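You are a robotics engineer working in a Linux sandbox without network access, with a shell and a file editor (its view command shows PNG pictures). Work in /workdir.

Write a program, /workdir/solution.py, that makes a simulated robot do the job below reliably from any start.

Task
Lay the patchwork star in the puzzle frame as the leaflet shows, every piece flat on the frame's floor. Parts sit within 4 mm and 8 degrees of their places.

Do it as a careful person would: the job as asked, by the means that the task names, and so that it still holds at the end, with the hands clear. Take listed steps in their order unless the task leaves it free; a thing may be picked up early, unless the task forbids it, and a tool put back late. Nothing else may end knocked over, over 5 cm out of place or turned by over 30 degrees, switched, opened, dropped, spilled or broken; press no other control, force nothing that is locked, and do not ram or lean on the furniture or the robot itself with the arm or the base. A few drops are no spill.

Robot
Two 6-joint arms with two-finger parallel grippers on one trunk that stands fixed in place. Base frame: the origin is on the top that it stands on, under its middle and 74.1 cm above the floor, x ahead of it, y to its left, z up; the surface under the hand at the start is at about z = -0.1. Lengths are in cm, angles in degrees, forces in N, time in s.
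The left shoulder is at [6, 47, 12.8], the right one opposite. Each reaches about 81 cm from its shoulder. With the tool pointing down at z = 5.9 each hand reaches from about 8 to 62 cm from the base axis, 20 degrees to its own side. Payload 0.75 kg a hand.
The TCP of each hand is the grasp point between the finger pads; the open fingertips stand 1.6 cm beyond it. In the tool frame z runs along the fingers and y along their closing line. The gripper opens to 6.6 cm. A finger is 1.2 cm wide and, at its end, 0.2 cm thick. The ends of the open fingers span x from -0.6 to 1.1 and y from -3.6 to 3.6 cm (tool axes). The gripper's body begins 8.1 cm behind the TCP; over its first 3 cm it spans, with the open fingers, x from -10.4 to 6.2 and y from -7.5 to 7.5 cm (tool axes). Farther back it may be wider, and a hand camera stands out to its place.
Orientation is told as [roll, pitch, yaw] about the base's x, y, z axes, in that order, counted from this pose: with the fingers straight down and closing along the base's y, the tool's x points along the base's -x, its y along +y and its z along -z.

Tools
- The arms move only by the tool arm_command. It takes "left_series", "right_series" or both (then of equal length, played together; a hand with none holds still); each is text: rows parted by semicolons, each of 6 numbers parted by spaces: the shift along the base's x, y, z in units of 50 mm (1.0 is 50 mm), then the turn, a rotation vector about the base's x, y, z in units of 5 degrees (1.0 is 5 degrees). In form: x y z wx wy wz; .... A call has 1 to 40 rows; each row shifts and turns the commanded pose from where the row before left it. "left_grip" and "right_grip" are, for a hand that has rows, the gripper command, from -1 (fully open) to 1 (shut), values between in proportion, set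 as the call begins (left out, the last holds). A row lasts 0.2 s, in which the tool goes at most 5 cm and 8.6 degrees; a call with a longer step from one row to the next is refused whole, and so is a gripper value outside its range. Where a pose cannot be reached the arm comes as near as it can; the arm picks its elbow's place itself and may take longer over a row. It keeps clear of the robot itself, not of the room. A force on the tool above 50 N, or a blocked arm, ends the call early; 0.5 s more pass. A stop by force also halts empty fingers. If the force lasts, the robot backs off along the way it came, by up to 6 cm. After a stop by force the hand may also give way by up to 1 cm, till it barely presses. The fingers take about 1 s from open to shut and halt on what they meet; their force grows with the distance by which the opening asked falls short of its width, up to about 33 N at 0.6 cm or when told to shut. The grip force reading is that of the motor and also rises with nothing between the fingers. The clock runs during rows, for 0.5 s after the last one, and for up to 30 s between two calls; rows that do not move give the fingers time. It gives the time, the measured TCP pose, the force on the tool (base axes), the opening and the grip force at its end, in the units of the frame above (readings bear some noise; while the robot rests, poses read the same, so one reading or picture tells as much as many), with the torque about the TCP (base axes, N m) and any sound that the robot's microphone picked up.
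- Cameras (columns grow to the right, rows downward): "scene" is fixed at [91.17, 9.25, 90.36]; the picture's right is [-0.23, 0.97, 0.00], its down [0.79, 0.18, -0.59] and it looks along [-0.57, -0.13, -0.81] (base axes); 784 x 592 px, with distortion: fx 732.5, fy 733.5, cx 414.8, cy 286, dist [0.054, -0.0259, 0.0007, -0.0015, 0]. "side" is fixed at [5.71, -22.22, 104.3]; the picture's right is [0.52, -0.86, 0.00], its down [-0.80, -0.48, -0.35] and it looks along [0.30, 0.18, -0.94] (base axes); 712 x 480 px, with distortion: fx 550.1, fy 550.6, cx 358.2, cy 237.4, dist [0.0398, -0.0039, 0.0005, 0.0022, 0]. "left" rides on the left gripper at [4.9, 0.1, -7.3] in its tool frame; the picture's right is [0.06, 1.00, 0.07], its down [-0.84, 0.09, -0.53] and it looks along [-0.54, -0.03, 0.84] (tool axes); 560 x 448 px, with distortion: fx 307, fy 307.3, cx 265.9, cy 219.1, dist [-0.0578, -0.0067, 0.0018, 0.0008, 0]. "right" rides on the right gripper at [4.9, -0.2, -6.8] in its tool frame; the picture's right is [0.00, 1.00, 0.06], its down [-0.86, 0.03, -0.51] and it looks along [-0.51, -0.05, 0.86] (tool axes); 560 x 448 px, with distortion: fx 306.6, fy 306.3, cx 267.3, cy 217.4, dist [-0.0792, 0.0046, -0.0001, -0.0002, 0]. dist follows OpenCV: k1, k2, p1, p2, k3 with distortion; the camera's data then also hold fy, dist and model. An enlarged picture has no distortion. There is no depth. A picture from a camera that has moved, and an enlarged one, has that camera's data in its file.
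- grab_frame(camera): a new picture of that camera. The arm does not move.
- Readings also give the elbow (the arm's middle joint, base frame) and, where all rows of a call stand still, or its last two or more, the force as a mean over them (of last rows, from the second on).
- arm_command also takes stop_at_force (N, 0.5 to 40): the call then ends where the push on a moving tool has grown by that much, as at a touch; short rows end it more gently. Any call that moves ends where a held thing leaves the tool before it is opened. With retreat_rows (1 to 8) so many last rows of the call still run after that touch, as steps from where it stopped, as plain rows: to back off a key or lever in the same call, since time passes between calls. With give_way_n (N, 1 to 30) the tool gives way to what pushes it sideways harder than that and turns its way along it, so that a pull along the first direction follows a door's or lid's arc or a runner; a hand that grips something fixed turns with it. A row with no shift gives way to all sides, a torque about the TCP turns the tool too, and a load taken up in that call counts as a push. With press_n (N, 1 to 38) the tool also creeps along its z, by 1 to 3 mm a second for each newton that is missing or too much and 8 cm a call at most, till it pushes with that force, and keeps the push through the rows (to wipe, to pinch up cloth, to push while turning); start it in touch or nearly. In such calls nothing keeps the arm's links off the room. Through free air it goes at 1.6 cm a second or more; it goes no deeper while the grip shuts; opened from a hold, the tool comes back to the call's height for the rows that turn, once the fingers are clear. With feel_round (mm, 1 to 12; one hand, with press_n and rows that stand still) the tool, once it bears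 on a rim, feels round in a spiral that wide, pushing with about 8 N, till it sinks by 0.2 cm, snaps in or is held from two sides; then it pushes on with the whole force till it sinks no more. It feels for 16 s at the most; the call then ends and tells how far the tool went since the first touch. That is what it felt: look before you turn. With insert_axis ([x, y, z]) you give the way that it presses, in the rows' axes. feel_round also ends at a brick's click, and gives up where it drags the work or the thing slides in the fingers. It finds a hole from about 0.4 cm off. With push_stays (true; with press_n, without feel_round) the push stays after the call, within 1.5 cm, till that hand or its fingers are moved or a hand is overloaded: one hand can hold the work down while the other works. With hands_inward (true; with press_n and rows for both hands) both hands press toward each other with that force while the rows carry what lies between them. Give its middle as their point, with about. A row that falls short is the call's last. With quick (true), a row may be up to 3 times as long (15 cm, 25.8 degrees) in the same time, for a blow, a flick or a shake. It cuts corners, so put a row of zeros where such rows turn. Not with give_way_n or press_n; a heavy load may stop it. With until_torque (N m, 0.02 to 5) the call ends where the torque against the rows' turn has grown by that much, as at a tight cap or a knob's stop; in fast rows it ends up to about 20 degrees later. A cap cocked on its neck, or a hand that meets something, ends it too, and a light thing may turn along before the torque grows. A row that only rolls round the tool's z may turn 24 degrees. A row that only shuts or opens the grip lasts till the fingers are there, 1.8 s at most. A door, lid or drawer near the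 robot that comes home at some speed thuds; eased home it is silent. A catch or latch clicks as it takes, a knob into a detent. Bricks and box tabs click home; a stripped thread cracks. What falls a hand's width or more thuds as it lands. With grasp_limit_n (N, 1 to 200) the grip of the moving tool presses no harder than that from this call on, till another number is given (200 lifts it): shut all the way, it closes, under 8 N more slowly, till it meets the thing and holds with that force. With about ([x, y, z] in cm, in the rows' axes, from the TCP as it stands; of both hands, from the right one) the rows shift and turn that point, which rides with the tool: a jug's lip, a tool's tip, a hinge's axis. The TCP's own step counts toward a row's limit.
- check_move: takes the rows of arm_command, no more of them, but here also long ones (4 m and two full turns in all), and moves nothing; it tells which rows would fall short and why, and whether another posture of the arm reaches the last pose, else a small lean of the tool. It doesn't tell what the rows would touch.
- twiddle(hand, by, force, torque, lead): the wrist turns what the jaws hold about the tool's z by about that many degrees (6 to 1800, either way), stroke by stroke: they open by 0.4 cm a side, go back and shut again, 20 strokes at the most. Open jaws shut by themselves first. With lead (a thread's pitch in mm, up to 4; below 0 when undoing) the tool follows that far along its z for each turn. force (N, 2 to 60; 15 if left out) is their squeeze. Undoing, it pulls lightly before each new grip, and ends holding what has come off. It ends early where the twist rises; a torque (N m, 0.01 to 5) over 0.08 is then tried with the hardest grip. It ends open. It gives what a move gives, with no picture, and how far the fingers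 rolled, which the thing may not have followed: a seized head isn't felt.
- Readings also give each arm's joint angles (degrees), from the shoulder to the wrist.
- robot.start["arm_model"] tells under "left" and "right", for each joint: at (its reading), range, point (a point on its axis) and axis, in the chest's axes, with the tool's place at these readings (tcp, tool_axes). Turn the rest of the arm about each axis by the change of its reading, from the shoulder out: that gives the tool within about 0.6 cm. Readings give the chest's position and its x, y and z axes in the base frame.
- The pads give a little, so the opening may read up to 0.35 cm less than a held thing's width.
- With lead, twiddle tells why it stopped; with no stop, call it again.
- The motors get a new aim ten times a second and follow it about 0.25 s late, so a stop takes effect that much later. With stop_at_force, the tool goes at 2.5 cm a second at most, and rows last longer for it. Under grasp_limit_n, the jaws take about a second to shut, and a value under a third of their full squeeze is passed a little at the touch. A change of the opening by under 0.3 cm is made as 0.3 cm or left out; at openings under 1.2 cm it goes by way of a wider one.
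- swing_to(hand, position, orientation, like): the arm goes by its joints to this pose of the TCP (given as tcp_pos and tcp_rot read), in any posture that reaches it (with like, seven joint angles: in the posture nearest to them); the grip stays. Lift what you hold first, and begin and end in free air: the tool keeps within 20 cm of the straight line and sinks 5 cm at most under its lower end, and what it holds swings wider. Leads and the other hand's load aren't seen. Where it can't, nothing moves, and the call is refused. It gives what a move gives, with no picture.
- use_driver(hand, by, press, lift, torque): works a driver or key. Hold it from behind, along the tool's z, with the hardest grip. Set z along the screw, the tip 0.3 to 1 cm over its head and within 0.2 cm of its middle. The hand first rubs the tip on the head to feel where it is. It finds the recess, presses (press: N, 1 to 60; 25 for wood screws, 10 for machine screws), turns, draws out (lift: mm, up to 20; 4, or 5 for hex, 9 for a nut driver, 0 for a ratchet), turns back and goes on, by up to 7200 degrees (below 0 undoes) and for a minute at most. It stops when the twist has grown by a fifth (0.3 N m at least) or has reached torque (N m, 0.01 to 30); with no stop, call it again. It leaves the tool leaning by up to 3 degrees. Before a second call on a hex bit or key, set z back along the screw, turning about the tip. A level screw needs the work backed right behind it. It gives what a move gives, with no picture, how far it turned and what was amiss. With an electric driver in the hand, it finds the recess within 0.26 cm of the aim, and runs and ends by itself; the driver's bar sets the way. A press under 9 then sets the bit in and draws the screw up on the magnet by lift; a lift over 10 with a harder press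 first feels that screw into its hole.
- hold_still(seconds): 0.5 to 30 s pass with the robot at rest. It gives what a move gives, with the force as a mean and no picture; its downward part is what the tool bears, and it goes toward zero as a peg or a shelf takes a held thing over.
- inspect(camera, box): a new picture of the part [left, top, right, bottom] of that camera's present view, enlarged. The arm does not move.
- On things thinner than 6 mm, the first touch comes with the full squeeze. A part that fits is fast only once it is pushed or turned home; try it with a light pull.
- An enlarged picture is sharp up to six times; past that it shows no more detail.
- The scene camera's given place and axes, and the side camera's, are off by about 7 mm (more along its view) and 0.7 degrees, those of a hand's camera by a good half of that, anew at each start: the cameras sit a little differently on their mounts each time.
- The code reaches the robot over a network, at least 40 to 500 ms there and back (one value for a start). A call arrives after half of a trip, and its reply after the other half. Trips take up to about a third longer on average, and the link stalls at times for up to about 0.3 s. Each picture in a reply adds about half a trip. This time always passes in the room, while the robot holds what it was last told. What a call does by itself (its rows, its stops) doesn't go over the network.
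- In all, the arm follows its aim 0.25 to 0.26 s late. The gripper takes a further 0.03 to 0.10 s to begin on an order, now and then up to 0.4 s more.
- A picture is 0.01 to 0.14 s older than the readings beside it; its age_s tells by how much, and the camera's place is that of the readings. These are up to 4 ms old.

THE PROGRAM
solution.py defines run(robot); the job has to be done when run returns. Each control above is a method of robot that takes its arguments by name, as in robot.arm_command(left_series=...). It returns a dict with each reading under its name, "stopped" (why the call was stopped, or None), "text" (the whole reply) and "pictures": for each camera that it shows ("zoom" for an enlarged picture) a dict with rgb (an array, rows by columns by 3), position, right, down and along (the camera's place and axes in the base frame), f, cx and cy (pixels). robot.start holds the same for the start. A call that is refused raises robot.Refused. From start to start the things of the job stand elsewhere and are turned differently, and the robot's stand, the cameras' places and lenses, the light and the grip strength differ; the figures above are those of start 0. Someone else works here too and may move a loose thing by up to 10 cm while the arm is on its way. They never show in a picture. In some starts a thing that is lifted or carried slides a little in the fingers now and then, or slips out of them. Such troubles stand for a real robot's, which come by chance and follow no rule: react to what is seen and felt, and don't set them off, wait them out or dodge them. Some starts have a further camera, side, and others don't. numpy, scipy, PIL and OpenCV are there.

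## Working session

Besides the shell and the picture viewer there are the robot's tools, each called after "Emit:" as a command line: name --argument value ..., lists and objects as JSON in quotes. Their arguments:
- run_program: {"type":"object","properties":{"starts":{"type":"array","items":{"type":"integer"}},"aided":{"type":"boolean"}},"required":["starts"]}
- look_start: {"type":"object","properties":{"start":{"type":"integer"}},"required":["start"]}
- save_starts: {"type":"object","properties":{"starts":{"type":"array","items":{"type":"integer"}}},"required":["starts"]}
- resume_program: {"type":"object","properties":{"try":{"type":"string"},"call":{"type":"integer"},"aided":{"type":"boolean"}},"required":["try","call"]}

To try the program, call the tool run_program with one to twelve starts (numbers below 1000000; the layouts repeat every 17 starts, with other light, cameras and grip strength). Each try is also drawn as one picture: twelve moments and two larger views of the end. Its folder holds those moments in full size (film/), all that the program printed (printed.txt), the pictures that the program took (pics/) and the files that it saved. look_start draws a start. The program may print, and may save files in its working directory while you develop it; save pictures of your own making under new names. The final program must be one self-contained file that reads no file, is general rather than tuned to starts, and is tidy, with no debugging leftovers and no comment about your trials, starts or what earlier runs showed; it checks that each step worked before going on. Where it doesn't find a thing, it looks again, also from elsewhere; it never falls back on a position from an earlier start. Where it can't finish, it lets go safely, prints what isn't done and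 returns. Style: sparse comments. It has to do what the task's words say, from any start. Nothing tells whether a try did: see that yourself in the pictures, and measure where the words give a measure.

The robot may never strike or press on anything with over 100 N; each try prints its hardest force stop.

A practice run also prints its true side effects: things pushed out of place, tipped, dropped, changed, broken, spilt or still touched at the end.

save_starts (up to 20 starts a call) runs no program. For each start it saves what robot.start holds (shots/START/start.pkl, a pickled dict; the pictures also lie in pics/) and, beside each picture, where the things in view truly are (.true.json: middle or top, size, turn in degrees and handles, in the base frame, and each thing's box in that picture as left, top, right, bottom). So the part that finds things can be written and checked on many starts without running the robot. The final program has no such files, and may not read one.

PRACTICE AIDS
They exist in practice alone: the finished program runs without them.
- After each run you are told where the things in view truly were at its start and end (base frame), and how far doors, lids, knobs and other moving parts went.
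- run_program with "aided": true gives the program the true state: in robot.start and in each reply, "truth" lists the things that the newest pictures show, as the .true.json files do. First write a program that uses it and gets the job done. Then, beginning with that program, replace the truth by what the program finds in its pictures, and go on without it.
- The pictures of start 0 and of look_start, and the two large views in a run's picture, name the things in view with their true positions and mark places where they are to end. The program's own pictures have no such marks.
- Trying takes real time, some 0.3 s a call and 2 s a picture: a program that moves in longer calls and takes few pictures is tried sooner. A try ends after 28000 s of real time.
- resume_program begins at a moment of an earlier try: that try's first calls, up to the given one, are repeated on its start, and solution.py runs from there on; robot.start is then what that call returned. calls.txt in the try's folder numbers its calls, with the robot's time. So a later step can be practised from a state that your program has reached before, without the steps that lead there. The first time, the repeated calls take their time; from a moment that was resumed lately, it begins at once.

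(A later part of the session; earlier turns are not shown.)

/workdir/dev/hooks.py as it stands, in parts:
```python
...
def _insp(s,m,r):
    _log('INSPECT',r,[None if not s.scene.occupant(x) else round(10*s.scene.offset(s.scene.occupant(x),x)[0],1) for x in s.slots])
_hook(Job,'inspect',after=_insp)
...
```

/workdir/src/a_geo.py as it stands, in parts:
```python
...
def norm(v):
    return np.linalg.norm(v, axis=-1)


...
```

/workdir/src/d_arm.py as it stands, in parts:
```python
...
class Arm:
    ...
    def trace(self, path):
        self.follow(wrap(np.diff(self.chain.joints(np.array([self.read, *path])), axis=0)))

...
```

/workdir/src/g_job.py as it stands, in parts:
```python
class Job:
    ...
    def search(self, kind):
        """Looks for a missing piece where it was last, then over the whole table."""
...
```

```bash
cd /workdir; cp -r src src_v1; for d in runs/016_*; do echo "== $d takes $(grep -c TAKE $d/trace.txt)"; grep -E "TROUBLE|RECOVER|SEARCH|GONE|NEW|HOLE|INSPECT|TRUTH|real|^\[.*\] cell|slot None" $d/trace.txt | cut -c1-200; done
```

```text
== runs/016_start0 takes 23
[19 46s]   frame l  True sup 1.00 n263 sides 8 all 1.00 n263 [ 0.6 -0.3 -7.7 -0.3  0.5  0.2] cell 4.144 (35.17 0.76 2.02 y82 t0.0)
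[21 51s]   frame l  True sup 1.00 n221 sides 8 all 1.00 n221 [-0.4  1.   0.9 -0.  -0.1  0. ] cell 4.162 (35.12 0.84 1.99 y82 t0.0)
[23 56s]   frame l  True sup 1.00 n276 sides 8 all 1.00 n276 [ 0.  -1.1 -0.6  0.1 -0.2 -0. ] cell 4.153 (35.02 0.88 1.98 y82 t0.0)
[40 96s]   frame r  True sup 1.00 n282 sides 8 all 1.00 n282 [-8.4  2.1 -0.1  1.7  0.8 -4.7] cell 4.147 (35.18 1.12 1.97 y83 t0.0)
[42 101s]   frame r  True sup 1.00 n295 sides 8 all 1.00 n295 [ 0.4  1.3 -2.2 -0.2  0.1  0.1] cell 4.137 (35.17 1.22 1.95 y83 t0.0)
[44 105s]   frame r  True sup 1.00 n229 sides 8 all 1.00 n229 [0.4 0.6 0.6 0.  0.  0.1] cell 4.142 (35.27 1.24 1.89 y83 t0.0)
[46 109s]   frame r  True sup 1.00 n291 sides 8 all 1.00 n291 [-0.4 -0.7  0.7 -0.   0.  -0. ] cell 4.145 (35.24 1.22 1.88 y83 t0.0)
[50 133s]   frame r  True sup 1.00 n245 sides 7 all 1.00 n245 [-0.2  0.1 -0.3  0.  -0.  -0.1] cell 4.144 (35.22 1.21 1.84 y83 t0.0)
[52 142s]   frame r  True sup 1.00 n297 sides 8 all 1.00 n297 [-1.2 -0.3  0.1 -0.1 -0.2  0.1] cell 4.144 (35.28 1.30 1.88 y83 t0.0)
[56 161s]   frame l  True sup 1.00 n250 sides 8 all 1.00 n250 [-0.1 -0.4 -0.4  0.1 -0.   0.1] cell 4.141 (35.30 1.27 1.91 y83 t0.0)
[58 170s]   frame l  True sup 1.00 n225 sides 7 all 1.00 n225 [-0.3  0.2 -0.  -0.  -0.1 -0.1] cell 4.140 (35.32 1.27 1.91 y83 t0.0)
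[58 170s] cell 4.140091026291491 4.14765657403567 vs truth [ 0.02 -0.13 -0.09] -0.2 tilt 0 first red pieces 17
[73 207s]   frame l  True sup 1.00 n93 sides 4 all 1.00 n93 [-0.2  0.6  1.1  0.1 -0.1  0. ] cell 4.146 (35.35 1.31 1.89 y83 t0.0)
[77 212s]   frame l  True sup 1.00 n60 sides 4 all 1.00 n60 [-0.2  0.3 -0.  -0.1 -0.   0. ] cell 4.147 (35.35 1.33 1.89 y83 t0.0)
[89 232s]   frame l  True sup 1.00 n151 sides 6 all 1.00 n204 [-1.  -0.1 -0.4 -0.4  0.1 -0.4] cell 4.147 (35.38 1.40 1.90 y83 t0.0)
[103 260s]   frame l  True sup 1.00 n42 sides 2 all 1.00 n63 [-0.8  0.5 -0.3  0.2 -0.   0.2] cell 4.146 (35.45 1.39 1.93 y83 t0.0)
[106 264s]   frame l  True sup 1.00 n40 sides 3 all 1.00 n45 [ 0.4 -0.2  0.3  0.2 -0.   0.1] cell 4.147 (35.42 1.40 1.90 y83 t0.0)
[117 284s]   frame l  True sup 1.00 n134 sides 6 all 1.00 n212 [-1.5 -1.7  0.2  0.   0.1 -0.1] cell 4.147 (35.34 1.54 1.87 y83 t0.0)
[133 326s]   frame r  True sup 0.98 n177 sides 6 all 0.99 n202 [-1.3 -0.6 -0.2 -0.  -0.  -0.2] cell 4.147 (35.34 1.60 1.84 y83 t0.0)
[136 330s]   frame r  True sup 1.00 n155 sides 6 all 1.00 n159 [ 0.1 -0.2  0.3 -0.1 -0.  -0.1] cell 4.149 (35.33 1.58 1.86 y83 t0.0)
[152 355s]   frame r  True sup 1.00 n282 sides 7 all 1.00 n384 [ 0.7  0.5  0.6 -0.1  0.1  0.3] cell 4.149 (35.38 1.54 1.86 y83 t0.0)
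[170 402s]   frame l  True sup 1.00 n46 sides 2 all 1.00 n46 [-0.   0.1 -1.1  0.  -0.1 -0.3] cell 4.146 (35.37 1.54 1.85 y83 t0.0)
[174 410s]   frame l  True sup 0.85 n55 sides 3 all 0.85 n55 [ 0.4  0.3  0.5 -0.   0.  -0.1] cell 4.147 (35.37 1.53 1.83 y83 t0.0)
[198 444s]   frame l  True sup 0.99 n144 sides 6 all 0.99 n207 [ 2.3 -4.3 -1.1 -0.4 -0.4  0.6] cell 4.147 (35.05 1.49 1.85 y82 t0.0)
[215 492s]   frame r  True sup 1.00 n102 sides 5 all 1.00 n236 [ 1.  -3.1 -1.3  0.1 -0.1  0. ] cell 4.152 (35.02 1.35 1.89 y82 t0.0)
[219 497s]   frame r  True sup 1.00 n48 sides 4 all 1.00 n177 [-0.  -0.1  0.3  0.   0.1 -0. ] cell 4.153 (35.02 1.34 1.88 y82 t0.0)
[240 527s]   frame r  True sup 1.00 n140 sides 5 all 1.00 n305 [ 0.1  0.4  0.  -0.  -0.1  0.2] cell 4.152 (34.99 1.31 1.88 y82 t0.0)
[257 570s]   frame r  True sup 1.00 n74 sides 4 all 1.00 n184 [-0.1 -1.7  0.3  0.  -0.  -0.1] cell 4.150 (34.86 1.36 1.96 y82 t0.0)
[260 574s]   frame r  True sup 1.00 n59 sides 3 all 1.00 n175 [ 0.1 -0.4  0.3  0.   0.  -0.1] cell 4.151 (34.84 1.36 1.98 y82 t0.0)
[277 600s]   frame r  True sup 1.00 n140 sides 4 all 1.00 n338 [ 1.7  0.6 -0.3 -0.1 -0.1  0.6] cell 4.151 (34.87 1.22 1.96 y82 t0.0)
[279 602s]   frame r  True sup 1.00 n159 sides 5 all 1.00 n343 [ 0.   0.2  0.1 -0.  -0.1  0. ] cell 4.151 (34.87 1.21 1.96 y82 t0.0)
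[301 637s]   frame r  True sup 1.00 n155 sides 5 all 1.00 n341 [ 0.9 -0.2 -0.2 -0.  -0.  -0. ] cell 4.151 (34.83 1.13 1.96 y82 t0.0)
[303 639s]   frame r  True sup 1.00 n155 sides 5 all 1.00 n340 [ 0.   0.1  0.1 -0.   0.   0. ] cell 4.151 (34.84 1.12 1.96 y82 t0.0)
[322 672s]   frame r  True sup 1.00 n157 sides 5 all 1.00 n343 [ 0.5 -0.   0.   0.  -0.   0.1] cell 4.151 (34.84 1.07 1.96 y82 t0.0)
[338 714s]   frame r  True sup 1.00 n65 sides 4 all 1.00 n114 [ 1.  -0.8  0.2 -0.  -0.  -0.1] cell 4.147 (34.76 1.02 2.00 y82 t0.0)
[341 718s]   frame r  True sup 1.00 n46 sides 1 all 1.00 n95 [ 0.2 -0.2  0.1  0.   0.1  0.1] cell 4.147 (34.75 1.01 2.01 y82 t0.0)
[359 745s]   frame r  True sup 0.99 n116 sides 4 all 1.00 n315 [0.7 1.7 0.  0.1 0.  0.5] cell 4.147 (34.88 0.95 2.01 y81 t0.0)
[371 772s] TROUBLE the right arm was stopped: stopped in row 8 (right hand): the held thing left the tool; the commanded pose is now the measured one
[371 772s] RECOVER 1 white
[377 787s]   frame r  True sup 1.00 n167 sides 6 all 1.00 n411 [-1.1  0.6 -0.4 -0.1  0.1  0.1] cell 4.147 (34.90 1.00 2.02 y81 t0.0)
[377 787s] SEARCH white [ 13.06 -23.62   1.11]
[379 792s]   NEW white (12.76 -23.71 1.18 y-34 t0.0)
[395 826s]   frame r  True sup 0.96 n74 sides 3 all 0.99 n244 [ 0.2  0.2 -0.3  0.2 -0.1  0. ] cell 4.146 (34.88 0.98 2.02 y81 t0.0)
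[397 829s]   frame r  True sup 1.00 n36 sides 2 all 1.00 n181 [ 0.  -0.2 -0.1 -0.  -0.  -0. ] cell 4.146 (34.87 0.98 2.02 y81 t0.0)
[416 858s]   frame r  True sup 0.97 n127 sides 3 all 0.99 n372 [-0.6  0.4  0.1 -0.   0.1 -0.1] cell 4.145 (34.90 1.01 2.02 y81 t0.0)
[418 861s]   frame r  True sup 0.98 n104 sides 4 all 0.99 n377 [ 0.5 -0.6  0.6 -0.  -0.   0.1] cell 4.145 (34.86 1.00 2.03 y81 t0.0)
[434 902s]   frame l  True sup 1.00 n38 sides 2 all 1.00 n218 [-0.1 -0.5  0.9  0.2  0.2  0. ] cell 4.145 (34.85 0.99 2.03 y81 t0.0)
[437 906s]   frame l  True sup 1.00 n35 sides 2 all 1.00 n208 [ 0.1 -0.2 -0.1  0.1  0.1 -0. ] cell 4.144 (34.84 0.99 2.04 y81 t0.0)
[451 930s]   frame l  True sup 0.98 n161 sides 4 all 0.99 n530 [-0.7 -0.4 -0.1  0.   0.1 -0.1] cell 4.145 (34.82 1.04 2.04 y81 t0.0)
[454 946s]   frame r  True sup 0.96 n106 sides 4 all 0.99 n398 [-0.4 -0.1 -0.2 -0.1  0.  -0.1] cell 4.145 (34.81 1.07 2.04 y81 t0.0)
[469 987s]   frame l  True sup 1.00 n43 sides 3 all 0.99 n204 [ 0.2  0.3  0.2  0.1  0.  -0. ] cell 4.145 (34.82 1.06 2.04 y81 t0.0)
[472 991s]   frame l  True sup 1.00 n32 sides 2 all 0.99 n174 [ 0.1  0.2 -0.5 -0.  -0.  -0. ] cell 4.144 (34.82 1.05 2.03 y81 t0.0)
[488 1016s]   frame l  True sup 1.00 n103 sides 3 all 0.99 n367 [-1.1 -1.4 -0.  -0.4 -0.1  0.6] cell 4.144 (34.76 1.09 2.01 y80 t0.0)
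[509 1071s]   frame r  True sup 1.00 n47 sides 3 all 0.98 n330 [ 0.2 -1.  -0.3 -0.   0.   0. ] cell 4.144 (34.71 1.09 2.02 y80 t0.0)
[511 1074s]   frame r  True sup 1.00 n36 sides 2 all 0.99 n288 [ 0.  -0.3  0.1 -0.   0.  -0. ] cell 4.144 (34.70 1.09 2.03 y80 t0.0)
[528 1100s]   frame r  True sup 1.00 n210 sides 5 all 1.00 n587 [ 1.3  0.4  0.   0.  -0.2  0.3] cell 4.144 (34.71 1.00 2.02 y80 t0.0)
[530 1107s]   frame r  True sup 0.97 n108 sides 4 all 0.99 n473 [-0.4 -0.6  0.1 -0.  -0.   0. ] cell 4.144 (34.69 1.02 2.03 y80 t0.0)
[550 1140s]   frame r  True sup 1.00 n93 sides 2 all 1.00 n409 [ 0.3  0.5  0.1 -0.1  0.  -0.1] cell 4.144 (34.71 0.98 2.03 y80 t0.0)
[566 1179s]   frame l  True sup 1.00 n40 sides 2 all 0.99 n242 [ 0.  -1.   0.3  0.1  0.   0.1] cell 4.144 (34.69 0.98 2.04 y80 t0.0)
[569 1184s]   frame l  True sup 1.00 n31 sides 2 all 0.99 n235 [ 0.   0.2 -0.2 -0.   0.   0. ] cell 4.143 (34.70 0.98 2.04 y80 t0.0)
[587 1211s]   frame l  True sup 1.00 n133 sides 4 all 0.99 n520 [-0.9  0.5 -0.1  0.2  0.   0. ] cell 4.144 (34.73 1.04 2.04 y80 t0.0)
[608 1259s]   frame l  True sup 1.00 n92 sides 4 all 1.00 n342 [-0.4 -1.6  0.3 -0.1 -0.  -0.2] cell 4.145 (34.65 1.11 2.04 y80 t0.0)
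[623 1296s]   frame l  True sup 1.00 n62 sides 3 all 0.99 n270 [-0.5 -0.  -0.2  0.2 -0.  -0.1] cell 4.145 (34.65 1.14 2.05 y80 t0.0)
[626 1301s]   frame l  True sup 1.00 n54 sides 3 all 0.99 n216 [-0.  -0.   0.2  0.1  0.   0. ] cell 4.145 (34.65 1.14 2.04 y80 t0.0)
[645 1330s]   frame l  True sup 0.99 n109 sides 4 all 0.98 n514 [-0.8 -1.9 -0.5 -0.2  0.1 -0.1] cell 4.146 (34.51 1.24 2.03 y80 t0.0)
[648 1343s]   frame l  True sup 1.00 n196 sides 6 all 0.99 n656 [-0.1 -0.4  0.5 -0.   0.1  0.2] cell 4.145 (34.49 1.25 2.03 y80 t0.0)
[666 1375s]   frame l  True sup 1.00 n213 sides 6 all 0.99 n678 [-0.6 -0.7 -0.2 -0.  -0.   0.2] cell 4.145 (34.44 1.29 2.03 y80 t0.0)
[682 1415s]   frame l  True sup 1.00 n37 sides 2 all 0.99 n329 [-0.4  0.3 -0.  -0.1 -0.1  0. ] cell 4.145 (34.42 1.32 2.04 y80 t0.0)
[685 1419s]   frame l  True sup 1.00 n34 sides 2 all 0.99 n303 [ 0.   0.   0.1 -0.1  0.   0. ] cell 4.145 (34.43 1.33 2.04 y80 t0.0)
[703 1446s]   frame l  True sup 0.98 n167 sides 4 all 0.98 n627 [-0.2 -0.3 -0.1  0.  -0.  -0.1] cell 4.145 (34.41 1.35 2.04 y80 t0.0)
[722 1492s]   frame r  True sup 1.00 n75 sides 2 all 1.00 n473 [-1.4  0.1 -0.2  0.1 -0.1 -0. ] cell 4.146 (34.44 1.39 2.03 y80 t0.0)
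[724 1495s]   frame r  True sup 1.00 n70 sides 3 all 1.00 n467 [-0.  -0.2 -0.   0.   0.   0. ] cell 4.146 (34.44 1.39 2.03 y80 t0.0)
[739 1519s]   frame r  True sup 1.00 n173 sides 4 all 0.98 n714 [-0.5  0.3  0.2  0.  -0.2 -0. ] cell 4.146 (34.47 1.44 2.04 y80 t0.0)
[741 1522s]   frame r  True sup 1.00 n180 sides 4 all 0.98 n650 [ 0.4 -0.6 -0.2  0.   0.2  0.1] cell 4.146 (34.45 1.44 2.03 y80 t0.0)
[759 1568s]   frame l  True sup 0.90 n48 sides 3 all 0.97 n331 [-0.2  0.3  0.4 -0.   0.   0.1] cell 4.146 (34.46 1.44 2.03 y80 t0.0)
[763 1573s]   frame l  True sup 1.00 n28 sides 2 all 0.99 n272 [ 0.   0.   0.1  0.  -0.  -0. ] cell 4.147 (34.46 1.43 2.03 y80 t0.0)
[779 1597s]   frame l  True sup 1.00 n105 sides 4 all 1.00 n481 [-0.3 -0.4 -0.4  0.1 -0.   0. ] cell 4.147 (34.45 1.45 2.03 y80 t0.0)
[798 1643s]   frame r  True sup 1.00 n60 sides 3 all 1.00 n349 [-0.   0.2 -0.3 -0.1  0.1 -0. ] cell 4.147 (34.45 1.46 2.03 y80 t0.0)
[800 1646s]   frame r  True sup 1.00 n34 sides 3 all 0.99 n327 [-0.1 -0.1 -0.2 -0.   0.  -0. ] cell 4.146 (34.45 1.46 2.03 y80 t0.0)
[800 1646s]   HOLE 1.1
[805 1653s]   frame r  True sup 1.00 n7 sides 1 all 0.96 n251 [-0.   0.  -0.2 -0.   0.1 -0. ] cell 4.146 (34.45 1.46 2.02 y80 t0.0)
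[810 1663s]   frame r  True sup 0.97 n116 sides 3 all 0.98 n761 [0.6 0.2 0.5 0.1 0.1 0.1] cell 4.146 (34.46 1.43 2.02 y80 t0.0)
[813 1674s]   frame r  True sup 1.00 n176 sides 5 all 0.97 n835 [-0.4  0.5  0.   0.1 -0.2  0. ] cell 4.146 (34.48 1.44 2.02 y80 t0.0)
[816 1686s]   frame r  True sup 1.00 n156 sides 5 all 0.96 n745 [ 0.3 -0.2  0.4 -0.   0.1  0.1] cell 4.146 (34.48 1.43 2.02 y80 t0.0)
[816 1686s] INSPECT True [np.float64(1.3), np.float64(1.1), np.float64(0.7), np.float64(1.0), np.float64(1.2), np.float64(1.1), np.float64(1.6), np.float64(1.6), np.float64(2.5), np.float64(0.9), np.f
[818 1695s] TRUTH 15 [1.4 0.3 1.6 1.2 1.2 1.5 1.3 1.7 0.5 0.6 1.5 2.  1.5 1.5 1.1] max [2.01 1.44 0.   2.  ]
[818 1695s] real 1598 cpu 37 pics 161
== runs/016_start12 takes 27
[19 44s]   frame l  True sup 1.00 n306 sides 8 all 1.00 n306 [-4.3  0.4 -2.6  0.4 -0.1  0.1] cell 4.208 (41.62 -8.52 1.43 y74 t0.0)
[21 48s]   frame l  True sup 1.00 n234 sides 8 all 1.00 n234 [-0.1 -0.   0.1 -0.   0.1 -0.2] cell 4.211 (41.61 -8.55 1.35 y74 t0.0)
[23 54s]   frame l  True sup 1.00 n317 sides 8 all 1.00 n317 [-0.5  1.4  0.3 -0.2 -0.1 -0. ] cell 4.212 (41.73 -8.55 1.26 y74 t0.0)
[41 101s]   frame r  True sup 1.00 n242 sides 8 all 1.00 n242 [ 8.8 -2.4  3.3 -2.4  1.4  5.6] cell 4.219 (41.34 -9.06 1.15 y74 t0.0)
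[43 108s]   frame r  True sup 1.00 n260 sides 8 all 1.00 n260 [ 1.7  2.7 -0.8 -1.  -0.7  0.1] cell 4.214 (41.47 -9.07 1.17 y74 t0.0)
[45 113s]   frame r  True sup 1.00 n206 sides 8 all 1.00 n206 [-0.5 -0.1 -0.4  0.1  0.  -0. ] cell 4.214 (41.40 -9.12 1.23 y74 t0.0)
[47 118s]   frame r  True sup 1.00 n249 sides 8 all 1.00 n249 [ 0.2  0.1 -0.2  0.   0.1  0. ] cell 4.213 (41.41 -9.11 1.22 y74 t0.0)
[51 143s]   frame r  True sup 1.00 n204 sides 6 all 1.00 n206 [-0.2 -0.5 -0.7  0.2 -0.1  0.1] cell 4.207 (41.40 -9.10 1.22 y74 t0.0)
[53 152s]   frame r  True sup 1.00 n259 sides 8 all 1.00 n259 [-0.5 -0.1 -0.  -0.  -0.  -0. ] cell 4.205 (41.43 -9.08 1.21 y74 t0.0)
[57 171s]   frame l  True sup 1.00 n296 sides 8 all 1.00 n296 [-0.2  0.2  0.2  0.  -0.1  0.1] cell 4.207 (41.41 -9.07 1.20 y74 t0.0)
[59 176s]   frame l  True sup 1.00 n279 sides 7 all 0.99 n282 [-0.4 -0.9 -0.4  0.2 -0.1  0.1] cell 4.204 (41.35 -8.99 1.15 y74 t0.0)
[59 176s] cell 4.204409210509284 4.209871422646205 vs truth [-0.15  0.21  0.05] -0.1 tilt 0 first red pieces 18
[76 218s]   frame r  True sup 0.98 n99 sides 4 all 0.98 n99 [ 0.3  0.4 -0.1 -0.   0.1  0.1] cell 4.204 (41.32 -9.03 1.14 y74 t0.0)
[79 223s]   frame r  True sup 1.00 n50 sides 3 all 1.00 n50 [-0.1  0.2  0.1 -0.   0.  -0. ] cell 4.204 (41.32 -9.04 1.12 y74 t0.0)
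[92 244s]   frame r  True sup 1.00 n139 sides 5 all 1.00 n188 [ 0.5  0.  -0.1 -0.   0.1 -0. ] cell 4.203 (41.32 -9.07 1.12 y74 t0.0)
[95 259s] TAKE green left (36.38 13.78 0.34 y75 t0.1) -> (26.00 1.00 -0.09 y0 t0.0) slot None cost 2.35 yaw 0 lean 0 vs truth [-0.32  0.28 -0.1 ] 0.5 tilt 0
[118 305s]   GONE red (35.35 1.64 1.31 y-107 t0.0)
[138 354s]   frame r  True sup 1.00 n147 sides 6 all 1.00 n165 [ 0.4 -0.   0.2  0.1  0.1 -0. ] cell 4.203 (41.34 -9.08 1.12 y74 t0.0)
[141 358s]   frame r  True sup 0.98 n126 sides 4 all 0.99 n150 [ 0.2  0.4  0.5  0.2 -0.1 -0. ] cell 4.205 (41.37 -9.10 1.09 y74 t0.0)
[155 382s]   frame r  True sup 1.00 n208 sides 8 all 1.00 n289 [ 1.8 -0.8 -0.2 -0.2 -0.1 -0.3] cell 4.206 (41.27 -9.19 1.09 y74 t0.0)
[173 426s]   frame l  True sup 1.00 n70 sides 3 all 1.00 n89 [ 1.  -0.5  1.2  0.  -0.2 -0.2] cell 4.207 (41.18 -9.14 1.02 y74 t0.0)
[176 431s]   frame l  True sup 1.00 n52 sides 3 all 1.00 n58 [ 0.1  0.1 -0.1 -0.1 -0.2  0.1] cell 4.207 (41.19 -9.13 1.01 y74 t0.0)
[189 454s]   frame l  True sup 1.00 n182 sides 6 all 1.00 n278 [-1.4 -1.1  0.  -0.   0.1 -0.2] cell 4.207 (41.17 -9.00 0.95 y74 t0.0)
[192 468s] TAKE green left (48.64 30.07 0.19 y53 t0.1) -> (26.00 1.00 -0.26 y0 t0.0) slot None cost 3.54 yaw 0 lean 0 vs truth [11.74 31.47 -1.05] -21.2 tilt 0
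[235 568s]   frame r  True sup 0.99 n144 sides 5 all 0.99 n144 [ 0.3 -0.7  0.7 -0.2 -0.   0. ] cell 4.207 (41.15 -9.00 0.96 y74 t0.0)
[237 571s]   frame r  True sup 0.99 n123 sides 3 all 0.99 n123 [-0.   0.1  0.5 -0.1  0.   0. ] cell 4.209 (41.18 -8.99 0.97 y74 t0.0)
[260 608s]   frame r  True sup 1.00 n211 sides 7 all 1.00 n325 [-2.6  1.4 -0.7  0.2 -0.2 -0.3] cell 4.209 (41.26 -8.87 1.07 y75 t0.0)
[262 610s]   frame r  True sup 1.00 n232 sides 7 all 1.00 n358 [-0.2  0.   0.2 -0.  -0.1 -0. ] cell 4.209 (41.27 -8.85 1.07 y75 t0.0)
[283 645s]   frame r  True sup 1.00 n206 sides 6 all 1.00 n319 [-1.1  0.4 -0.1 -0.  -0.  -0.2] cell 4.209 (41.35 -8.77 1.07 y75 t0.0)
[298 685s]   frame r  True sup 1.00 n115 sides 6 all 1.00 n227 [-0.2  0.2 -0.5  0.1  0.3  0. ] cell 4.206 (41.38 -8.76 1.05 y75 t0.0)
< truncated lines 121-423 >
...AKE red left (34.64 23.81 1.00 y-87 t0.0) -> (17.00 4.00 0.53 y0 t0.0) slot None cost 2.50 yaw 0 lean 0 vs truth [-0.47  0.37 -0.24] 0.7 tilt 0
[632 1172s]   frame r  True sup 1.00 n45 sides 2 all 1.00 n347 [-0.5  0.2 -0.5  0.1 -0.1  0. ] cell 4.684 (35.65 -11.01 1.88 y8 t0.0)
[635 1176s]   frame r  True sup 1.00 n36 sides 2 all 1.00 n297 [-0.   0.2 -0.1 -0.   0.   0. ] cell 4.684 (35.65 -11.02 1.88 y8 t0.0)
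[654 1201s]   frame r  True sup 1.00 n137 sides 4 all 0.99 n577 [-2.1 -0.5  0.1 -0.1  0.   0.2] cell 4.685 (35.80 -10.95 1.89 y8 t0.0)
[671 1231s]   frame r  True sup 0.88 n57 sides 3 all 0.96 n336 [ 0.1  0.3 -0.3 -0.1 -0.1  0.1] cell 4.685 (35.82 -10.96 1.90 y8 t0.0)
[674 1234s]   frame r  True sup 0.84 n44 sides 2 all 0.96 n302 [ 0.2 -0.3 -0.1 -0.  -0.1  0. ] cell 4.684 (35.81 -10.95 1.90 y8 t0.0)
[684 1251s]   frame r  True sup 0.99 n104 sides 4 all 0.99 n421 [-0.2 -0.2  0.3 -0.  -0.   0.1] cell 4.684 (35.83 -10.93 1.90 y8 t0.0)
[699 1289s]   frame l  True sup 0.94 n36 sides 2 all 0.98 n198 [ 0.7  0.3 -0.1  0.1 -0.  -0.1] cell 4.684 (35.80 -10.94 1.91 y8 t0.0)
[701 1292s]   frame l  True sup 1.00 n30 sides 2 all 0.99 n206 [-0.2 -0.3 -0.1 -0.   0.1 -0. ] cell 4.684 (35.80 -10.93 1.92 y8 t0.0)
[723 1320s]   frame l  True sup 1.00 n99 sides 4 all 0.98 n557 [ 0.7 -0.5 -0.2  0.  -0.   0.1] cell 4.685 (35.75 -10.90 1.91 y8 t0.0)
[728 1342s]   frame r  True sup 1.00 n96 sides 3 all 0.99 n447 [-0.1  0.7  0.3 -0.   0.  -0.2] cell 4.685 (35.79 -10.91 1.92 y8 t0.0)
[745 1387s]   frame l  True sup 0.94 n54 sides 2 all 0.98 n272 [ 0.1  0.5  0.2 -0.1 -0.1 -0. ] cell 4.684 (35.79 -10.92 1.91 y8 t0.0)
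[747 1389s]   frame l  True sup 0.87 n46 sides 2 all 0.98 n249 [-0.2 -0.  -0.  -0.  -0.  -0.1] cell 4.684 (35.79 -10.92 1.91 y8 t0.0)
[765 1413s]   frame l  True sup 0.97 n111 sides 4 all 0.98 n556 [ 1.3 -1.4 -0.2 -0.   0.1 -0.5] cell 4.684 (35.74 -10.83 1.91 y9 t0.0)
[770 1434s]   frame r  True sup 0.94 n96 sides 3 all 0.97 n468 [ 0.4 -0.5  0.  -0.   0.1 -0. ] cell 4.685 (35.72 -10.81 1.91 y9 t0.0)
[775 1457s] TAKE blue left (27.91 13.88 0.86 y110 t0.0) -> (17.00 4.00 0.56 y0 t0.0) slot None cost 2.39 yaw 50 lean 0 vs truth [-0.36  0.45 -0.38] 1.2 tilt 0
[815 1545s]   frame r  True sup 1.00 n58 sides 2 all 1.00 n369 [ 0.2 -1.  -0.5 -0.1 -0.  -0.1] cell 4.685 (35.72 -10.76 1.91 y9 t0.0)
[819 1549s]   frame r  True sup 1.00 n59 sides 2 all 0.99 n351 [-0.2 -0.1 -0.2  0.1 -0.   0. ] cell 4.684 (35.72 -10.75 1.91 y9 t0.0)
[835 1571s]   frame r  True sup 1.00 n98 sides 3 all 0.98 n558 [-0.1  0.2  0.6 -0.  -0.1  0. ] cell 4.684 (35.72 -10.75 1.91 y9 t0.0)
[850 1596s]   frame r  True sup 1.00 n70 sides 3 all 0.98 n352 [ 0.2  0.2 -0.4  0.2  0.1  0. ] cell 4.684 (35.72 -10.75 1.91 y9 t0.0)
[853 1600s]   frame r  True sup 1.00 n40 sides 3 all 0.98 n370 [-0.1 -0.2 -0.3  0.1  0.1 -0. ] cell 4.683 (35.72 -10.75 1.91 y9 t0.0)
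[853 1600s]   HOLE 1.4
[867 1615s]   frame r  True sup 1.00 n16 sides 2 all 0.95 n346 [0.2 0.1 0.2 0.  0.1 0. ] cell 4.683 (35.71 -10.75 1.91 y9 t0.0)
[872 1624s]   frame r  True sup 0.99 n114 sides 3 all 0.98 n760 [ 0.2 -0.3  0.5 -0.1 -0.1  0.1] cell 4.683 (35.69 -10.73 1.91 y9 t0.0)
[875 1635s]   frame r  True sup 0.98 n135 sides 4 all 0.97 n778 [ 0.2 -0.1  0.3  0.   0.1 -0.1] cell 4.683 (35.68 -10.71 1.91 y9 t0.0)
[875 1635s]   GONE blue (42.51 -13.01 2.12 y8 t0.0)
[878 1645s]   frame r  True sup 1.00 n139 sides 4 all 0.97 n753 [-0.   0.5 -0.5 -0.   0.1 -0.1] cell 4.683 (35.68 -10.72 1.93 y9 t0.0)
[878 1645s]   NEW blue (42.57 -12.98 2.14 y9 t0.0)
[880 1651s]   frame r  True sup 1.00 n147 sides 5 all 0.96 n765 [ 0.4 -0.3  0.1  0.   0.1  0. ] cell 4.683 (35.67 -10.72 1.94 y9 t0.0)
[883 1662s]   frame r  True sup 1.00 n142 sides 4 all 0.97 n746 [-0.4  0.2  0.4  0.  -0.1  0. ] cell 4.683 (35.68 -10.71 1.95 y9 t0.0)
[883 1662s] INSPECT True [np.float64(1.5), np.float64(1.2), np.float64(1.4), np.float64(1.4), np.float64(2.1), np.float64(0.5), np.float64(1.2), np.float64(1.4), np.float64(2.5), np.float64(2.7), np.f
[886 1672s] TRUTH 15 [1.  2.1 1.  1.2 1.2 2.7 1.4 1.7 1.3 2.1 0.5 0.6 1.5 0.6 1.3] max [2.65 0.71 0.   1.  ]
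[886 1672s] real 1599 cpu 41 pics 170
== runs/016_start4 takes 22
[19 44s]   frame l  True sup 1.00 n241 sides 8 all 1.00 n241 [ 1.1 -1.3 -3.3  0.5  0.2  0.1] cell 4.378 (37.14 1.06 2.05 y4 t0.0)
[21 48s]   frame l  True sup 1.00 n220 sides 8 all 1.00 n220 [-1.1 -1.3  0.8 -0.1 -0.3 -0. ] cell 4.387 (37.05 1.05 1.87 y4 t0.0)
[23 52s]   frame l  True sup 1.00 n244 sides 8 all 1.00 n244 [-1.5  1.1 -1.2  0.1 -0.1  0. ] cell 4.386 (37.11 0.92 1.74 y4 t0.0)
[40 90s]   frame r  True sup 1.00 n219 sides 8 all 1.00 n219 [ 8.8 11.7  2.5  2.4  0.7 -3.8] cell 4.390 (36.74 0.63 1.66 y4 t0.0)
[42 96s]   frame r  True sup 1.00 n248 sides 8 all 1.00 n248 [ 0.   0.1  0.  -0.1 -0.1 -0.1] cell 4.390 (36.73 0.62 1.69 y4 t0.0)
[44 100s]   frame r  True sup 1.00 n213 sides 8 all 1.00 n213 [-0.5  0.3  0.  -0.1 -0.1  0.1] cell 4.389 (36.76 0.62 1.70 y4 t0.0)
[46 104s]   frame r  True sup 1.00 n248 sides 8 all 1.00 n248 [ 0.5 -0.2  0.4  0.1  0.1  0.1] cell 4.391 (36.71 0.58 1.71 y4 t0.0)
[50 127s]   frame r  True sup 1.00 n204 sides 7 all 1.00 n204 [ 0.4 -0.4 -0.3  0.1  0.1  0. ] cell 4.390 (36.71 0.57 1.68 y4 t0.0)
[52 136s]   frame r  True sup 0.98 n229 sides 7 all 0.98 n229 [ 1.   1.4  0.1 -0.1  0.3  0. ] cell 4.390 (36.60 0.51 1.70 y3 t0.0)
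[55 153s]   frame l  True sup 1.00 n236 sides 7 all 1.00 n236 [ 0.7  0.2  0.5  0.2 -0.1  0.2] cell 4.391 (36.65 0.49 1.70 y3 t0.0)
[57 161s]   frame l  True sup 1.00 n200 sides 6 all 1.00 n200 [-0.6 -0.7  0.1 -0.1  0.  -0.1] cell 4.392 (36.69 0.49 1.72 y3 t0.0)
[57 161s] cell 4.392013674067049 4.39651596847781 vs truth [0.79 0.49 0.02] -0.7 tilt 0 first red pieces 17
[72 189s]   frame l  True sup 1.00 n58 sides 4 all 1.00 n58 [ 1.   0.8 -0.2  0.1  0.   0. ] cell 4.392 (36.61 0.49 1.72 y4 t0.0)
[75 192s]   frame l  True sup 1.00 n59 sides 3 all 1.00 n59 [0.6 0.5 0.2 0.1 0.  0.1] cell 4.394 (36.57 0.51 1.69 y4 t0.0)
[92 217s]   frame l  True sup 1.00 n124 sides 6 all 1.00 n178 [ 0.1 -2.   0.3 -0.1 -0.   0.1] cell 4.396 (36.54 0.64 1.66 y3 t0.0)
[108 254s]   frame l  True sup 1.00 n62 sides 3 all 1.00 n92 [ 0.4  0.3 -0.   0.  -0.1 -0.1] cell 4.394 (36.52 0.58 1.68 y3 t0.0)
[111 258s]   frame l  True sup 1.00 n37 sides 3 all 1.00 n47 [-0.3  0.3  0.3 -0.1 -0.3 -0. ] cell 4.396 (36.54 0.57 1.68 y3 t0.0)
[130 284s]   frame l  True sup 1.00 n102 sides 6 all 1.00 n195 [-1.6 -1.4 -0.1 -0.1  0.1  0. ] cell 4.396 (36.60 0.70 1.66 y3 t0.0)
[147 325s]   frame r  True sup 1.00 n141 sides 6 all 1.00 n155 [-0.1 -0.6 -0.6 -0.   0.2 -0.2] cell 4.394 (36.67 0.76 1.65 y4 t0.0)
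[150 329s]   frame r  True sup 0.97 n132 sides 6 all 0.97 n132 [-0.4 -0.2 -1.8 -0.   0.4 -0.1] cell 4.387 (36.71 0.82 1.63 y4 t0.0)
[172 358s]   frame r  True sup 1.00 n238 sides 8 all 1.00 n324 [-0.9  0.8  1.4  0.3 -0.3  0. ] cell 4.388 (36.79 0.81 1.66 y4 t0.0)
[190 402s]   frame l  True sup 1.00 n53 sides 4 all 1.00 n63 [-0.8  0.5 -1.8 -0.   0.1 -0. ] cell 4.384 (36.76 0.82 1.62 y4 t0.0)
[193 406s]   frame l  True sup 1.00 n57 sides 3 all 1.00 n57 [ 0.5 -0.3 -0.2  0.  -0.  -0. ] cell 4.382 (36.75 0.83 1.65 y4 t0.0)
[207 426s]   frame l  True sup 1.00 n123 sides 6 all 1.00 n177 [-0.1  0.8 -0.4  0.2  0.1 -0. ] cell 4.381 (36.74 0.80 1.66 y4 t0.0)
[224 467s]   frame r  True sup 1.00 n100 sides 6 all 1.00 n214 [ 0.4  1.4  1.1 -0.1 -0.1 -0.1] cell 4.385 (36.74 0.68 1.65 y4 t0.0)
[228 472s]   frame r  True sup 1.00 n52 sides 4 all 1.00 n160 [-0.2  0.1 -0.1 -0.1  0.  -0. ] cell 4.385 (36.75 0.68 1.65 y4 t0.0)
[246 497s]   frame r  True sup 1.00 n128 sides 6 all 1.00 n283 [ 0.1  1.4 -0.1  0.  -0.1 -0.4] cell 4.386 (36.73 0.55 1.62 y4 t0.0)
[261 528s]   frame r  True sup 0.97 n66 sides 4 all 0.98 n115 [ 0.4 -0.3  0.1  0.1 -0.1  0.1] cell 4.387 (36.73 0.52 1.63 y4 t0.0)
[264 532s]   frame r  True sup 1.00 n41 sides 3 all 1.00 n87 [-0.  -0.1 -0.2  0.  -0.1  0.1] cell 4.387 (36.73 0.52 1.64 y4 t0.0)
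[280 554s]   frame r  True sup 1.00 n108 sides 4 all 1.00 n280 [ 0.7  0.5 -0.1  0.  -0.1 -0.3] cell 4.387 (36.67 0.49 1.63 y5 t0.0)
[296 585s]   frame r  True sup 1.00 n86 sides 4 all 1.00 n171 [-0.3  0.6 -0.1  0.2  0.  -0.1] cell 4.386 (36.63 0.44 1.62 y4 t0.0)
[299 589s]   frame r  True sup 1.00 n57 sides 3 all 1.00 n119 [0.2 0.3 0.3 0.  0.  0. ] cell 4.387 (36.63 0.44 1.64 y4 t0.0)
[314 610s]   frame r  True sup 1.00 n109 sides 4 all 1.00 n337 [-0.3 -0.3 -0.3 -0.1  0.1  0.1] cell 4.387 (36.65 0.45 1.65 y4 t0.0)
[331 650s]   frame r  True sup 1.00 n52 sides 3 all 1.00 n145 [-0.1  0.   0.4 -0.1 -0.  -0.1] cell 4.387 (36.66 0.45 1.66 y4 t0.0)
[334 654s]   frame r  True sup 1.00 n38 sides 3 all 0.99 n137 [ 0.2 -0.2 -0.  -0.  -0.   0. ] cell 4.387 (36.66 0.45 1.66 y4 t0.0)
[350 677s]   frame r  True sup 1.00 n99 sides 3 all 1.00 n289 [-0.6 -1.6 -0.3 -0.   0.   0.3] cell 4.386 (36.65 0.55 1.68 y4 t0.0)
[356 691s] TROUBLE the piece is not where it was
[356 691s] RECOVER 1 None
[361 704s]   frame r  True sup 1.00 n132 sides 4 all 1.00 n386 [ 0.3 -0.2  0.3  0.   0.1 -0.1] cell 4.386 (36.63 0.58 1.69 y4 t0.0)
[363 710s]   GONE red (47.66 -33.69 0.90 y-76 t0.0)
[363 710s]   NEW red (38.21 -31.08 0.85 y-78 t0.0)
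[377 742s]   frame r  True sup 1.00 n39 sides 2 all 1.00 n216 [ 0.2  0.6  0.5  0.  -0.1  0. ] cell 4.386 (36.61 0.55 1.71 y4 t0.0)
[381 749s]   frame r  True sup 1.00 n36 sides 2 all 0.99 n197 [-0.1  0.1 -0.   0.  -0.   0. ] cell 4.386 (36.61 0.54 1.72 y4 t0.0)
[393 767s]   frame r  True sup 1.00 n123 sides 4 all 0.99 n466 [ 0.   0.3 -0.2 -0.1  0.   0.2] cell 4.386 (36.62 0.52 1.72 y4 t0.0)
[410 801s]   frame r  True sup 1.00 n40 sides 2 all 1.00 n230 [ 0.2  0.1  0.1 -0.1 -0.1  0.1] cell 4.387 (36.61 0.50 1.72 y4 t0.0)
[413 805s]   frame r  True sup 1.00 n36 sides 2 all 1.00 n219 [-0.   0.2 -0.  -0.   0.   0. ] cell 4.387 (36.62 0.50 1.73 y4 t0.0)
[430 830s]   frame r  True sup 0.99 n99 sides 4 all 0.99 n466 [ 1.   2.8 -0.1  0.1 -0.1 -0.5] cell 4.387 (36.53 0.30 1.72 y4 t0.0)
[448 870s]   frame l  True sup 1.00 n37 sides 2 all 0.99 n172 [ 1.2  1.3  2.  -0.1  0.  -0. ] cell 4.387 (36.52 0.21 1.72 y4 t0.0)
[453 876s]   frame l  True sup 1.00 n32 sides 2 all 0.99 n166 [ 0.3  0.3 -0.2 -0.  -0.  -0. ] cell 4.387 (36.51 0.20 1.72 y4 t0.0)
[468 899s]   frame l  True sup 0.99 n99 sides 3 all 0.98 n421 [-0.5 -0.6  0.1  0.   0.1 -0.1] cell 4.387 (36.54 0.23 1.72 y4 t0.0)
[483 929s]   frame l  True sup 1.00 n57 sides 3 all 1.00 n261 [ 0.1  2.5 -0.9 -0.  -0.   0. ] cell 4.385 (36.49 0.10 1.72 y4 t0.0)
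[486 933s]   frame l  True sup 1.00 n47 sides 3 all 1.00 n235 [ 0.2  0.   0.1 -0.1 -0.   0. ] cell 4.385 (36.48 0.09 1.72 y4 t0.0)
[498 954s]   frame l  True sup 1.00 n110 sides 4 all 0.99 n460 [ 0.3 -1.8  0.  -0.  -0.   0. ] cell 4.386 (36.45 0.18 1.71 y4 t0.0)
[500 956s]   frame l  True sup 1.00 n112 sides 3 all 0.99 n487 [ 0.1 -0.1  0.2  0.1  0.   0.1] cell 4.386 (36.44 0.19 1.71 y4 t0.0)
[522 990s]   frame l  True sup 1.00 n107 sides 3 all 0.99 n462 [-0.1 -0.7 -0.3 -0.  -0.   0.2] cell 4.385 (36.42 0.23 1.72 y4 t0.0)
[526 1008s]   frame r  True sup 1.00 n92 sides 3 all 0.99 n500 [ 0.3 -0.6 -0.1 -0.1 -0.   0. ] cell 4.385 (36.41 0.25 1.71 y4 t0.0)
[544 1061s]   frame l  True sup 1.00 n45 sides 2 all 1.00 n278 [ 0.2 -0.6  0.3  0.1 -0.  -0. ] cell 4.385 (36.39 0.26 1.72 y4 t0.0)
[547 1065s]   frame l  True sup 1.00 n42 sides 2 all 1.00 n258 [ 0.1 -0.1  0.2  0.1 -0.   0. ] cell 4.385 (36.39 0.27 1.72 y4 t0.0)
[568 1093s]   frame l  True sup 1.00 n91 sides 3 all 0.98 n505 [-0.6 -0.9  0.3 -0.1  0.  -0.2] cell 4.385 (36.42 0.34 1.72 y4 t0.0)
[573 1116s]   frame r  True sup 1.00 n93 sides 3 all 0.98 n531 [ 0.1  0.   0.1 -0.  -0.   0. ] cell 4.385 (36.41 0.34 1.72 y4 t0.0)
[593 1165s]   frame l  True sup 1.00 n51 sides 3 all 1.00 n279 [ 0.6  0.4 -0.8  0.   0.   0.1] cell 4.385 (36.40 0.34 1.73 y4 t0.0)
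[596 1169s]   frame l  True sup 1.00 n28 sides 2 all 0.99 n220 [ 0.2 -0.1 -0.2  0.   0.  -0. ] cell 4.385 (36.40 0.34 1.73 y4 t0.0)
[609 1189s]   frame l  True sup 1.00 n88 sides 3 all 0.99 n411 [-0.5 -0.1 -0.  -0.1 -0.1 -0.1] cell 4.385 (36.42 0.36 1.73 y4 t0.0)
[614 1211s]   frame r  True sup 1.00 n94 sides 3 all 0.99 n549 [ 0.7  0.1  0.1 -0.  -0.   0. ] cell 4.385 (36.37 0.34 1.74 y4 t0.0)
[634 1243s]   frame r  True sup 1.00 n130 sides 4 all 0.98 n568 [-0.3  0.1  0.1 -0.   0.  -0. ] cell 4.385 (36.39 0.34 1.74 y4 t0.0)
[651 1284s]   frame l  True sup 1.00 n48 sides 3 all 1.00 n254 [ 0.1  0.1 -0.4 -0.1  0.   0.1] cell 4.384 (36.38 0.35 1.73 y4 t0.0)
[658 1294s]   frame l  True sup 1.00 n33 sides 3 all 1.00 n238 [ 0.2 -0.1  0.2 -0.1 -0.   0. ] cell 4.384 (36.38 0.35 1.74 y4 t0.0)
[675 1317s]   frame l  True sup 1.00 n86 sides 3 all 0.95 n389 [-1.3  1.6 -0.5  0.1  0.  -0.5] cell 4.384 (36.45 0.28 1.75 y5 t0.0)
[679 1336s]   frame r  True sup 1.00 n89 sides 3 all 1.00 n416 [ 0.2  0.6 -0.4  0.1 -0.   0.1] cell 4.385 (36.45 0.25 1.75 y5 t0.0)
[699 1369s]   frame r  True sup 1.00 n92 sides 3 all 0.99 n391 [-0.   0.  -0.2  0.  -0.  -0. ] cell 4.385 (36.44 0.25 1.75 y5 t0.0)
[715 1410s]   frame l  True sup 1.00 n52 sides 2 all 0.99 n404 [-0.1 -0.1  0.6 -0.1  0.1 -0.1] cell 4.385 (36.43 0.26 1.76 y5 t0.0)
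[718 1414s]   frame l  True sup 1.00 n21 sides 1 all 0.98 n370 [ 0.2  0.2  0.3 -0.1  0.  -0. ] cell 4.385 (36.43 0.25 1.76 y5 t0.0)
[736 1439s]   frame l  True sup 1.00 n138 sides 4 all 0.96 n699 [-2.   1.1 -0.4  0.1  0.  -0.1] cell 4.386 (36.59 0.18 1.78 y5 t0.0)
[740 1457s]   frame r  True sup 1.00 n91 sides 3 all 0.99 n449 [-0.5  0.3 -0.1  0.  -0.1 -0. ] cell 4.386 (36.59 0.16 1.78 y5 t0.0)
[761 1489s]   frame r  True sup 1.00 n94 sides 3 all 0.98 n447 [ 0.2 -0.1  0.2 -0.   0.1  0.1] cell 4.385 (36.59 0.17 1.78 y5 t0.0)
[778 1518s]   frame r  True sup 1.00 n56 sides 3 all 1.00 n286 [ 0.4  0.2  0.8 -0.   0.1 -0. ] cell 4.386 (36.58 0.15 1.78 y5 t0.0)
[781 1524s]   frame r  True sup 1.00 n43 sides 3 all 1.00 n285 [ 0.2 -0.  -0.4 -0.1  0.   0.1] cell 4.385 (36.57 0.15 1.79 y5 t0.0)
[781 1524s]   HOLE 1.4
[787 1531s]   frame r  True sup 1.00 n22 sides 2 all 0.96 n263 [ 0.1  0.   0.1 -0.1 -0.  -0. ] cell 4.386 (36.56 0.15 1.79 y5 t0.0)
[792 1540s]   frame r  True sup 0.98 n95 sides 3 all 0.98 n656 [-0.4  0.4  0.2 -0.1  0.  -0.1] cell 4.385 (36.58 0.12 1.79 y5 t0.0)
[795 1552s]   frame r  True sup 1.00 n119 sides 4 all 0.97 n725 [ 0.2 -0.1 -0.4  0.2  0.1 -0. ] cell 4.386 (36.57 0.12 1.78 y5 t0.0)
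[795 1552s]   GONE blue (42.82 -2.33 1.97 y5 t0.0)
[798 1562s]   frame r  True sup 1.00 n112 sides 4 all 0.95 n657 [-0.4 -0.1  0.5 -0.2 -0.  -0. ] cell 4.385 (36.57 0.13 1.78 y5 t0.0)
[798 1562s]   NEW blue (42.87 -2.27 1.97 y5 t0.0)
[798 1562s] INSPECT True [np.float64(1.9), np.float64(2.0), np.float64(1.7), np.float64(1.0), np.float64(1.1), np.float64(1.6), np.float64(1.2), np.float64(1.3), np.float64(0.9), np.float64(2.2), np.f
[800 1572s] TRUTH 15 [1.  1.6 1.4 1.8 1.7 0.7 1.7 0.9 1.5 0.9 1.8 0.8 0.8 1.2 1.2] max [1.84 0.22 0.   1.  ]
[800 1572s] real 1499 cpu 38 pics 154
```

View /workdir/runs/016_start12/film.png

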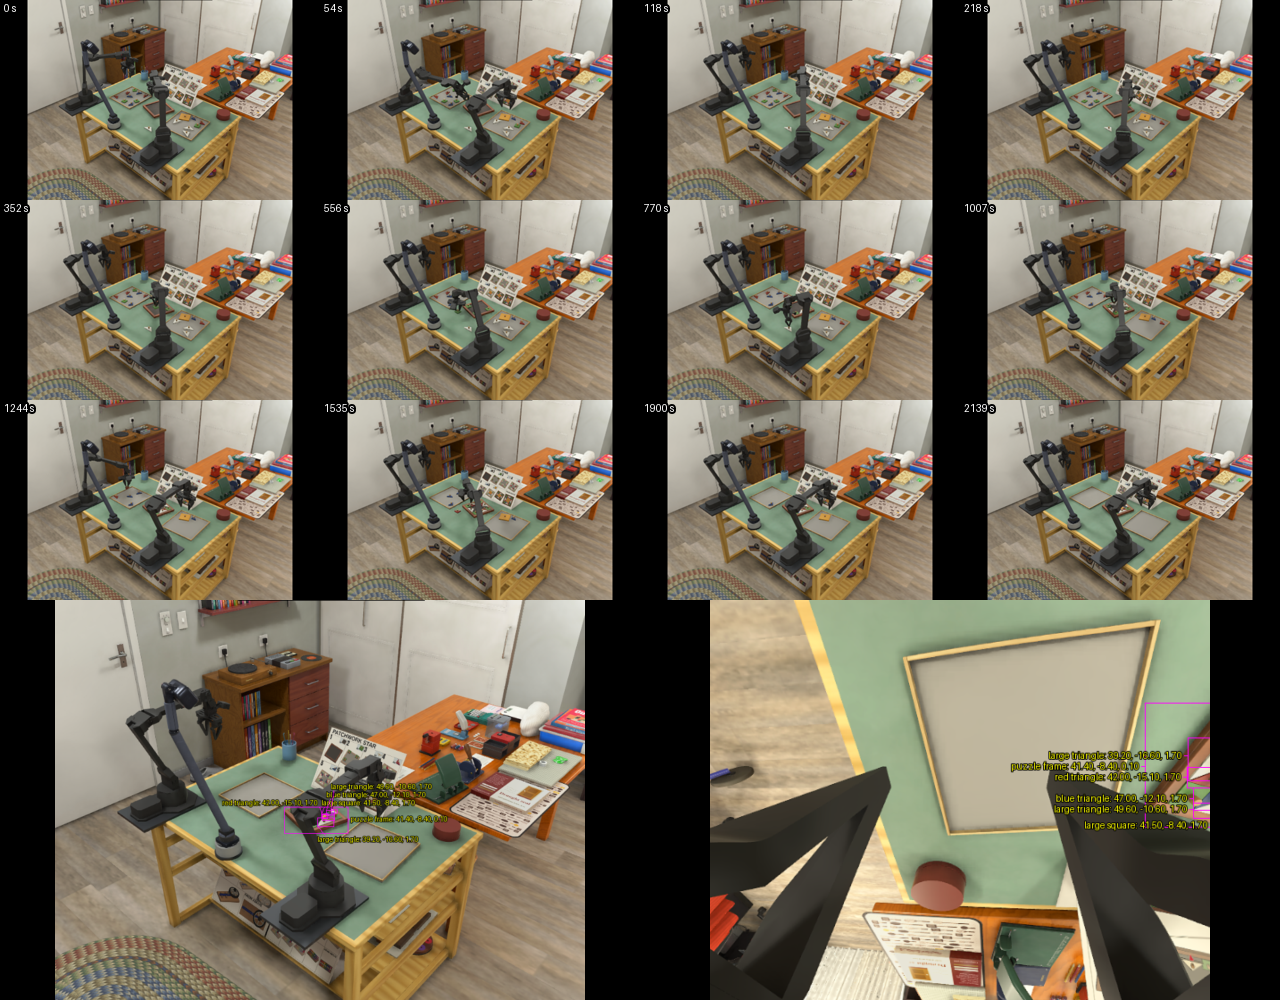

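```bash
cd /workdir && sed -i "s/round(10\*s.scene.offset(s.scene.occupant(x),x)\[0\],1)/round(float(10*s.scene.offset(s.scene.occupant(x),x)[0]),1)/" dev/hooks.py && cat > dev/summ.py <<'E'
import sys,glob,re,pickle,numpy as np
for d in sorted(glob.glob(f'/workdir/runs/{sys.argv[1]}*')):
    L=open(d+'/trace.txt').read().splitlines(); T=[l for l in L if ' TAKE ' in l]
    s,c=pickle.load(open(d+'/rec.pkl','rb')); F=[(max(np.linalg.norm(x[2][a+'_wrist_force']) for a in('left','right')),i+1) for i,x in enumerate(c) if isinstance(x[2],dict) and 'left_wrist_force' in x[2]]
    sup=lambda k:min([(float(re.search(r'all ([\d.]+)',l)[1]),l[1:l.index(' ')]) for l in L if f']   {k} ' in l] or [0])
    print('==',d.split('/')[-1],'takes',len(T),'relays',sum('slot None' in l for l in T),'maxcost',max([float(re.search(r'cost ([\d.]+)',l)[1]) for l in T] or [0]),'F %.0f@%d'%max(F),'minsup',sup('piece'),sup('inhand'),sup('frame'),*[l[l.index('first'):] for l in L if '] cell' in l],L[-1])
    for l in L:
        if re.search(r'\] +(TROUBLE|SEARCH|GONE|NEW|Traceback|TIPPED)',l): print('  ',l[:125])
        if 'INSPECT' in l: print('  ',l[:l.index('[',5)],'max',max([float(x) for x in re.findall(r'\d\.\d',l[l.index('[',5):])]),*[x[x.index('HOLE'):] for x in L if 'HOLE' in x])
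E
python dev/summ.py 016
```

```text
Traceback (most recent call last):
  File "/workdir/dev/summ.py", line 6, in <module>
    print('==',d.split('/')[-1],'takes',len(T),'relays',sum('slot None' in l for l in T),'maxcost',max([float(re.search(r'cost ([\d.]+)',l)[1]) for l in T] or [0]),'F %.0f@%d'%max(F),'minsup',sup('piece'),sup('inhand'),sup('frame'),*[l[l.index('first'):] for l in L if '] cell' in l],L[-1])
                                                                                                                                                                                                                                            ~~~~~~~^^^^^^^^^
ValueError: substring not found
```

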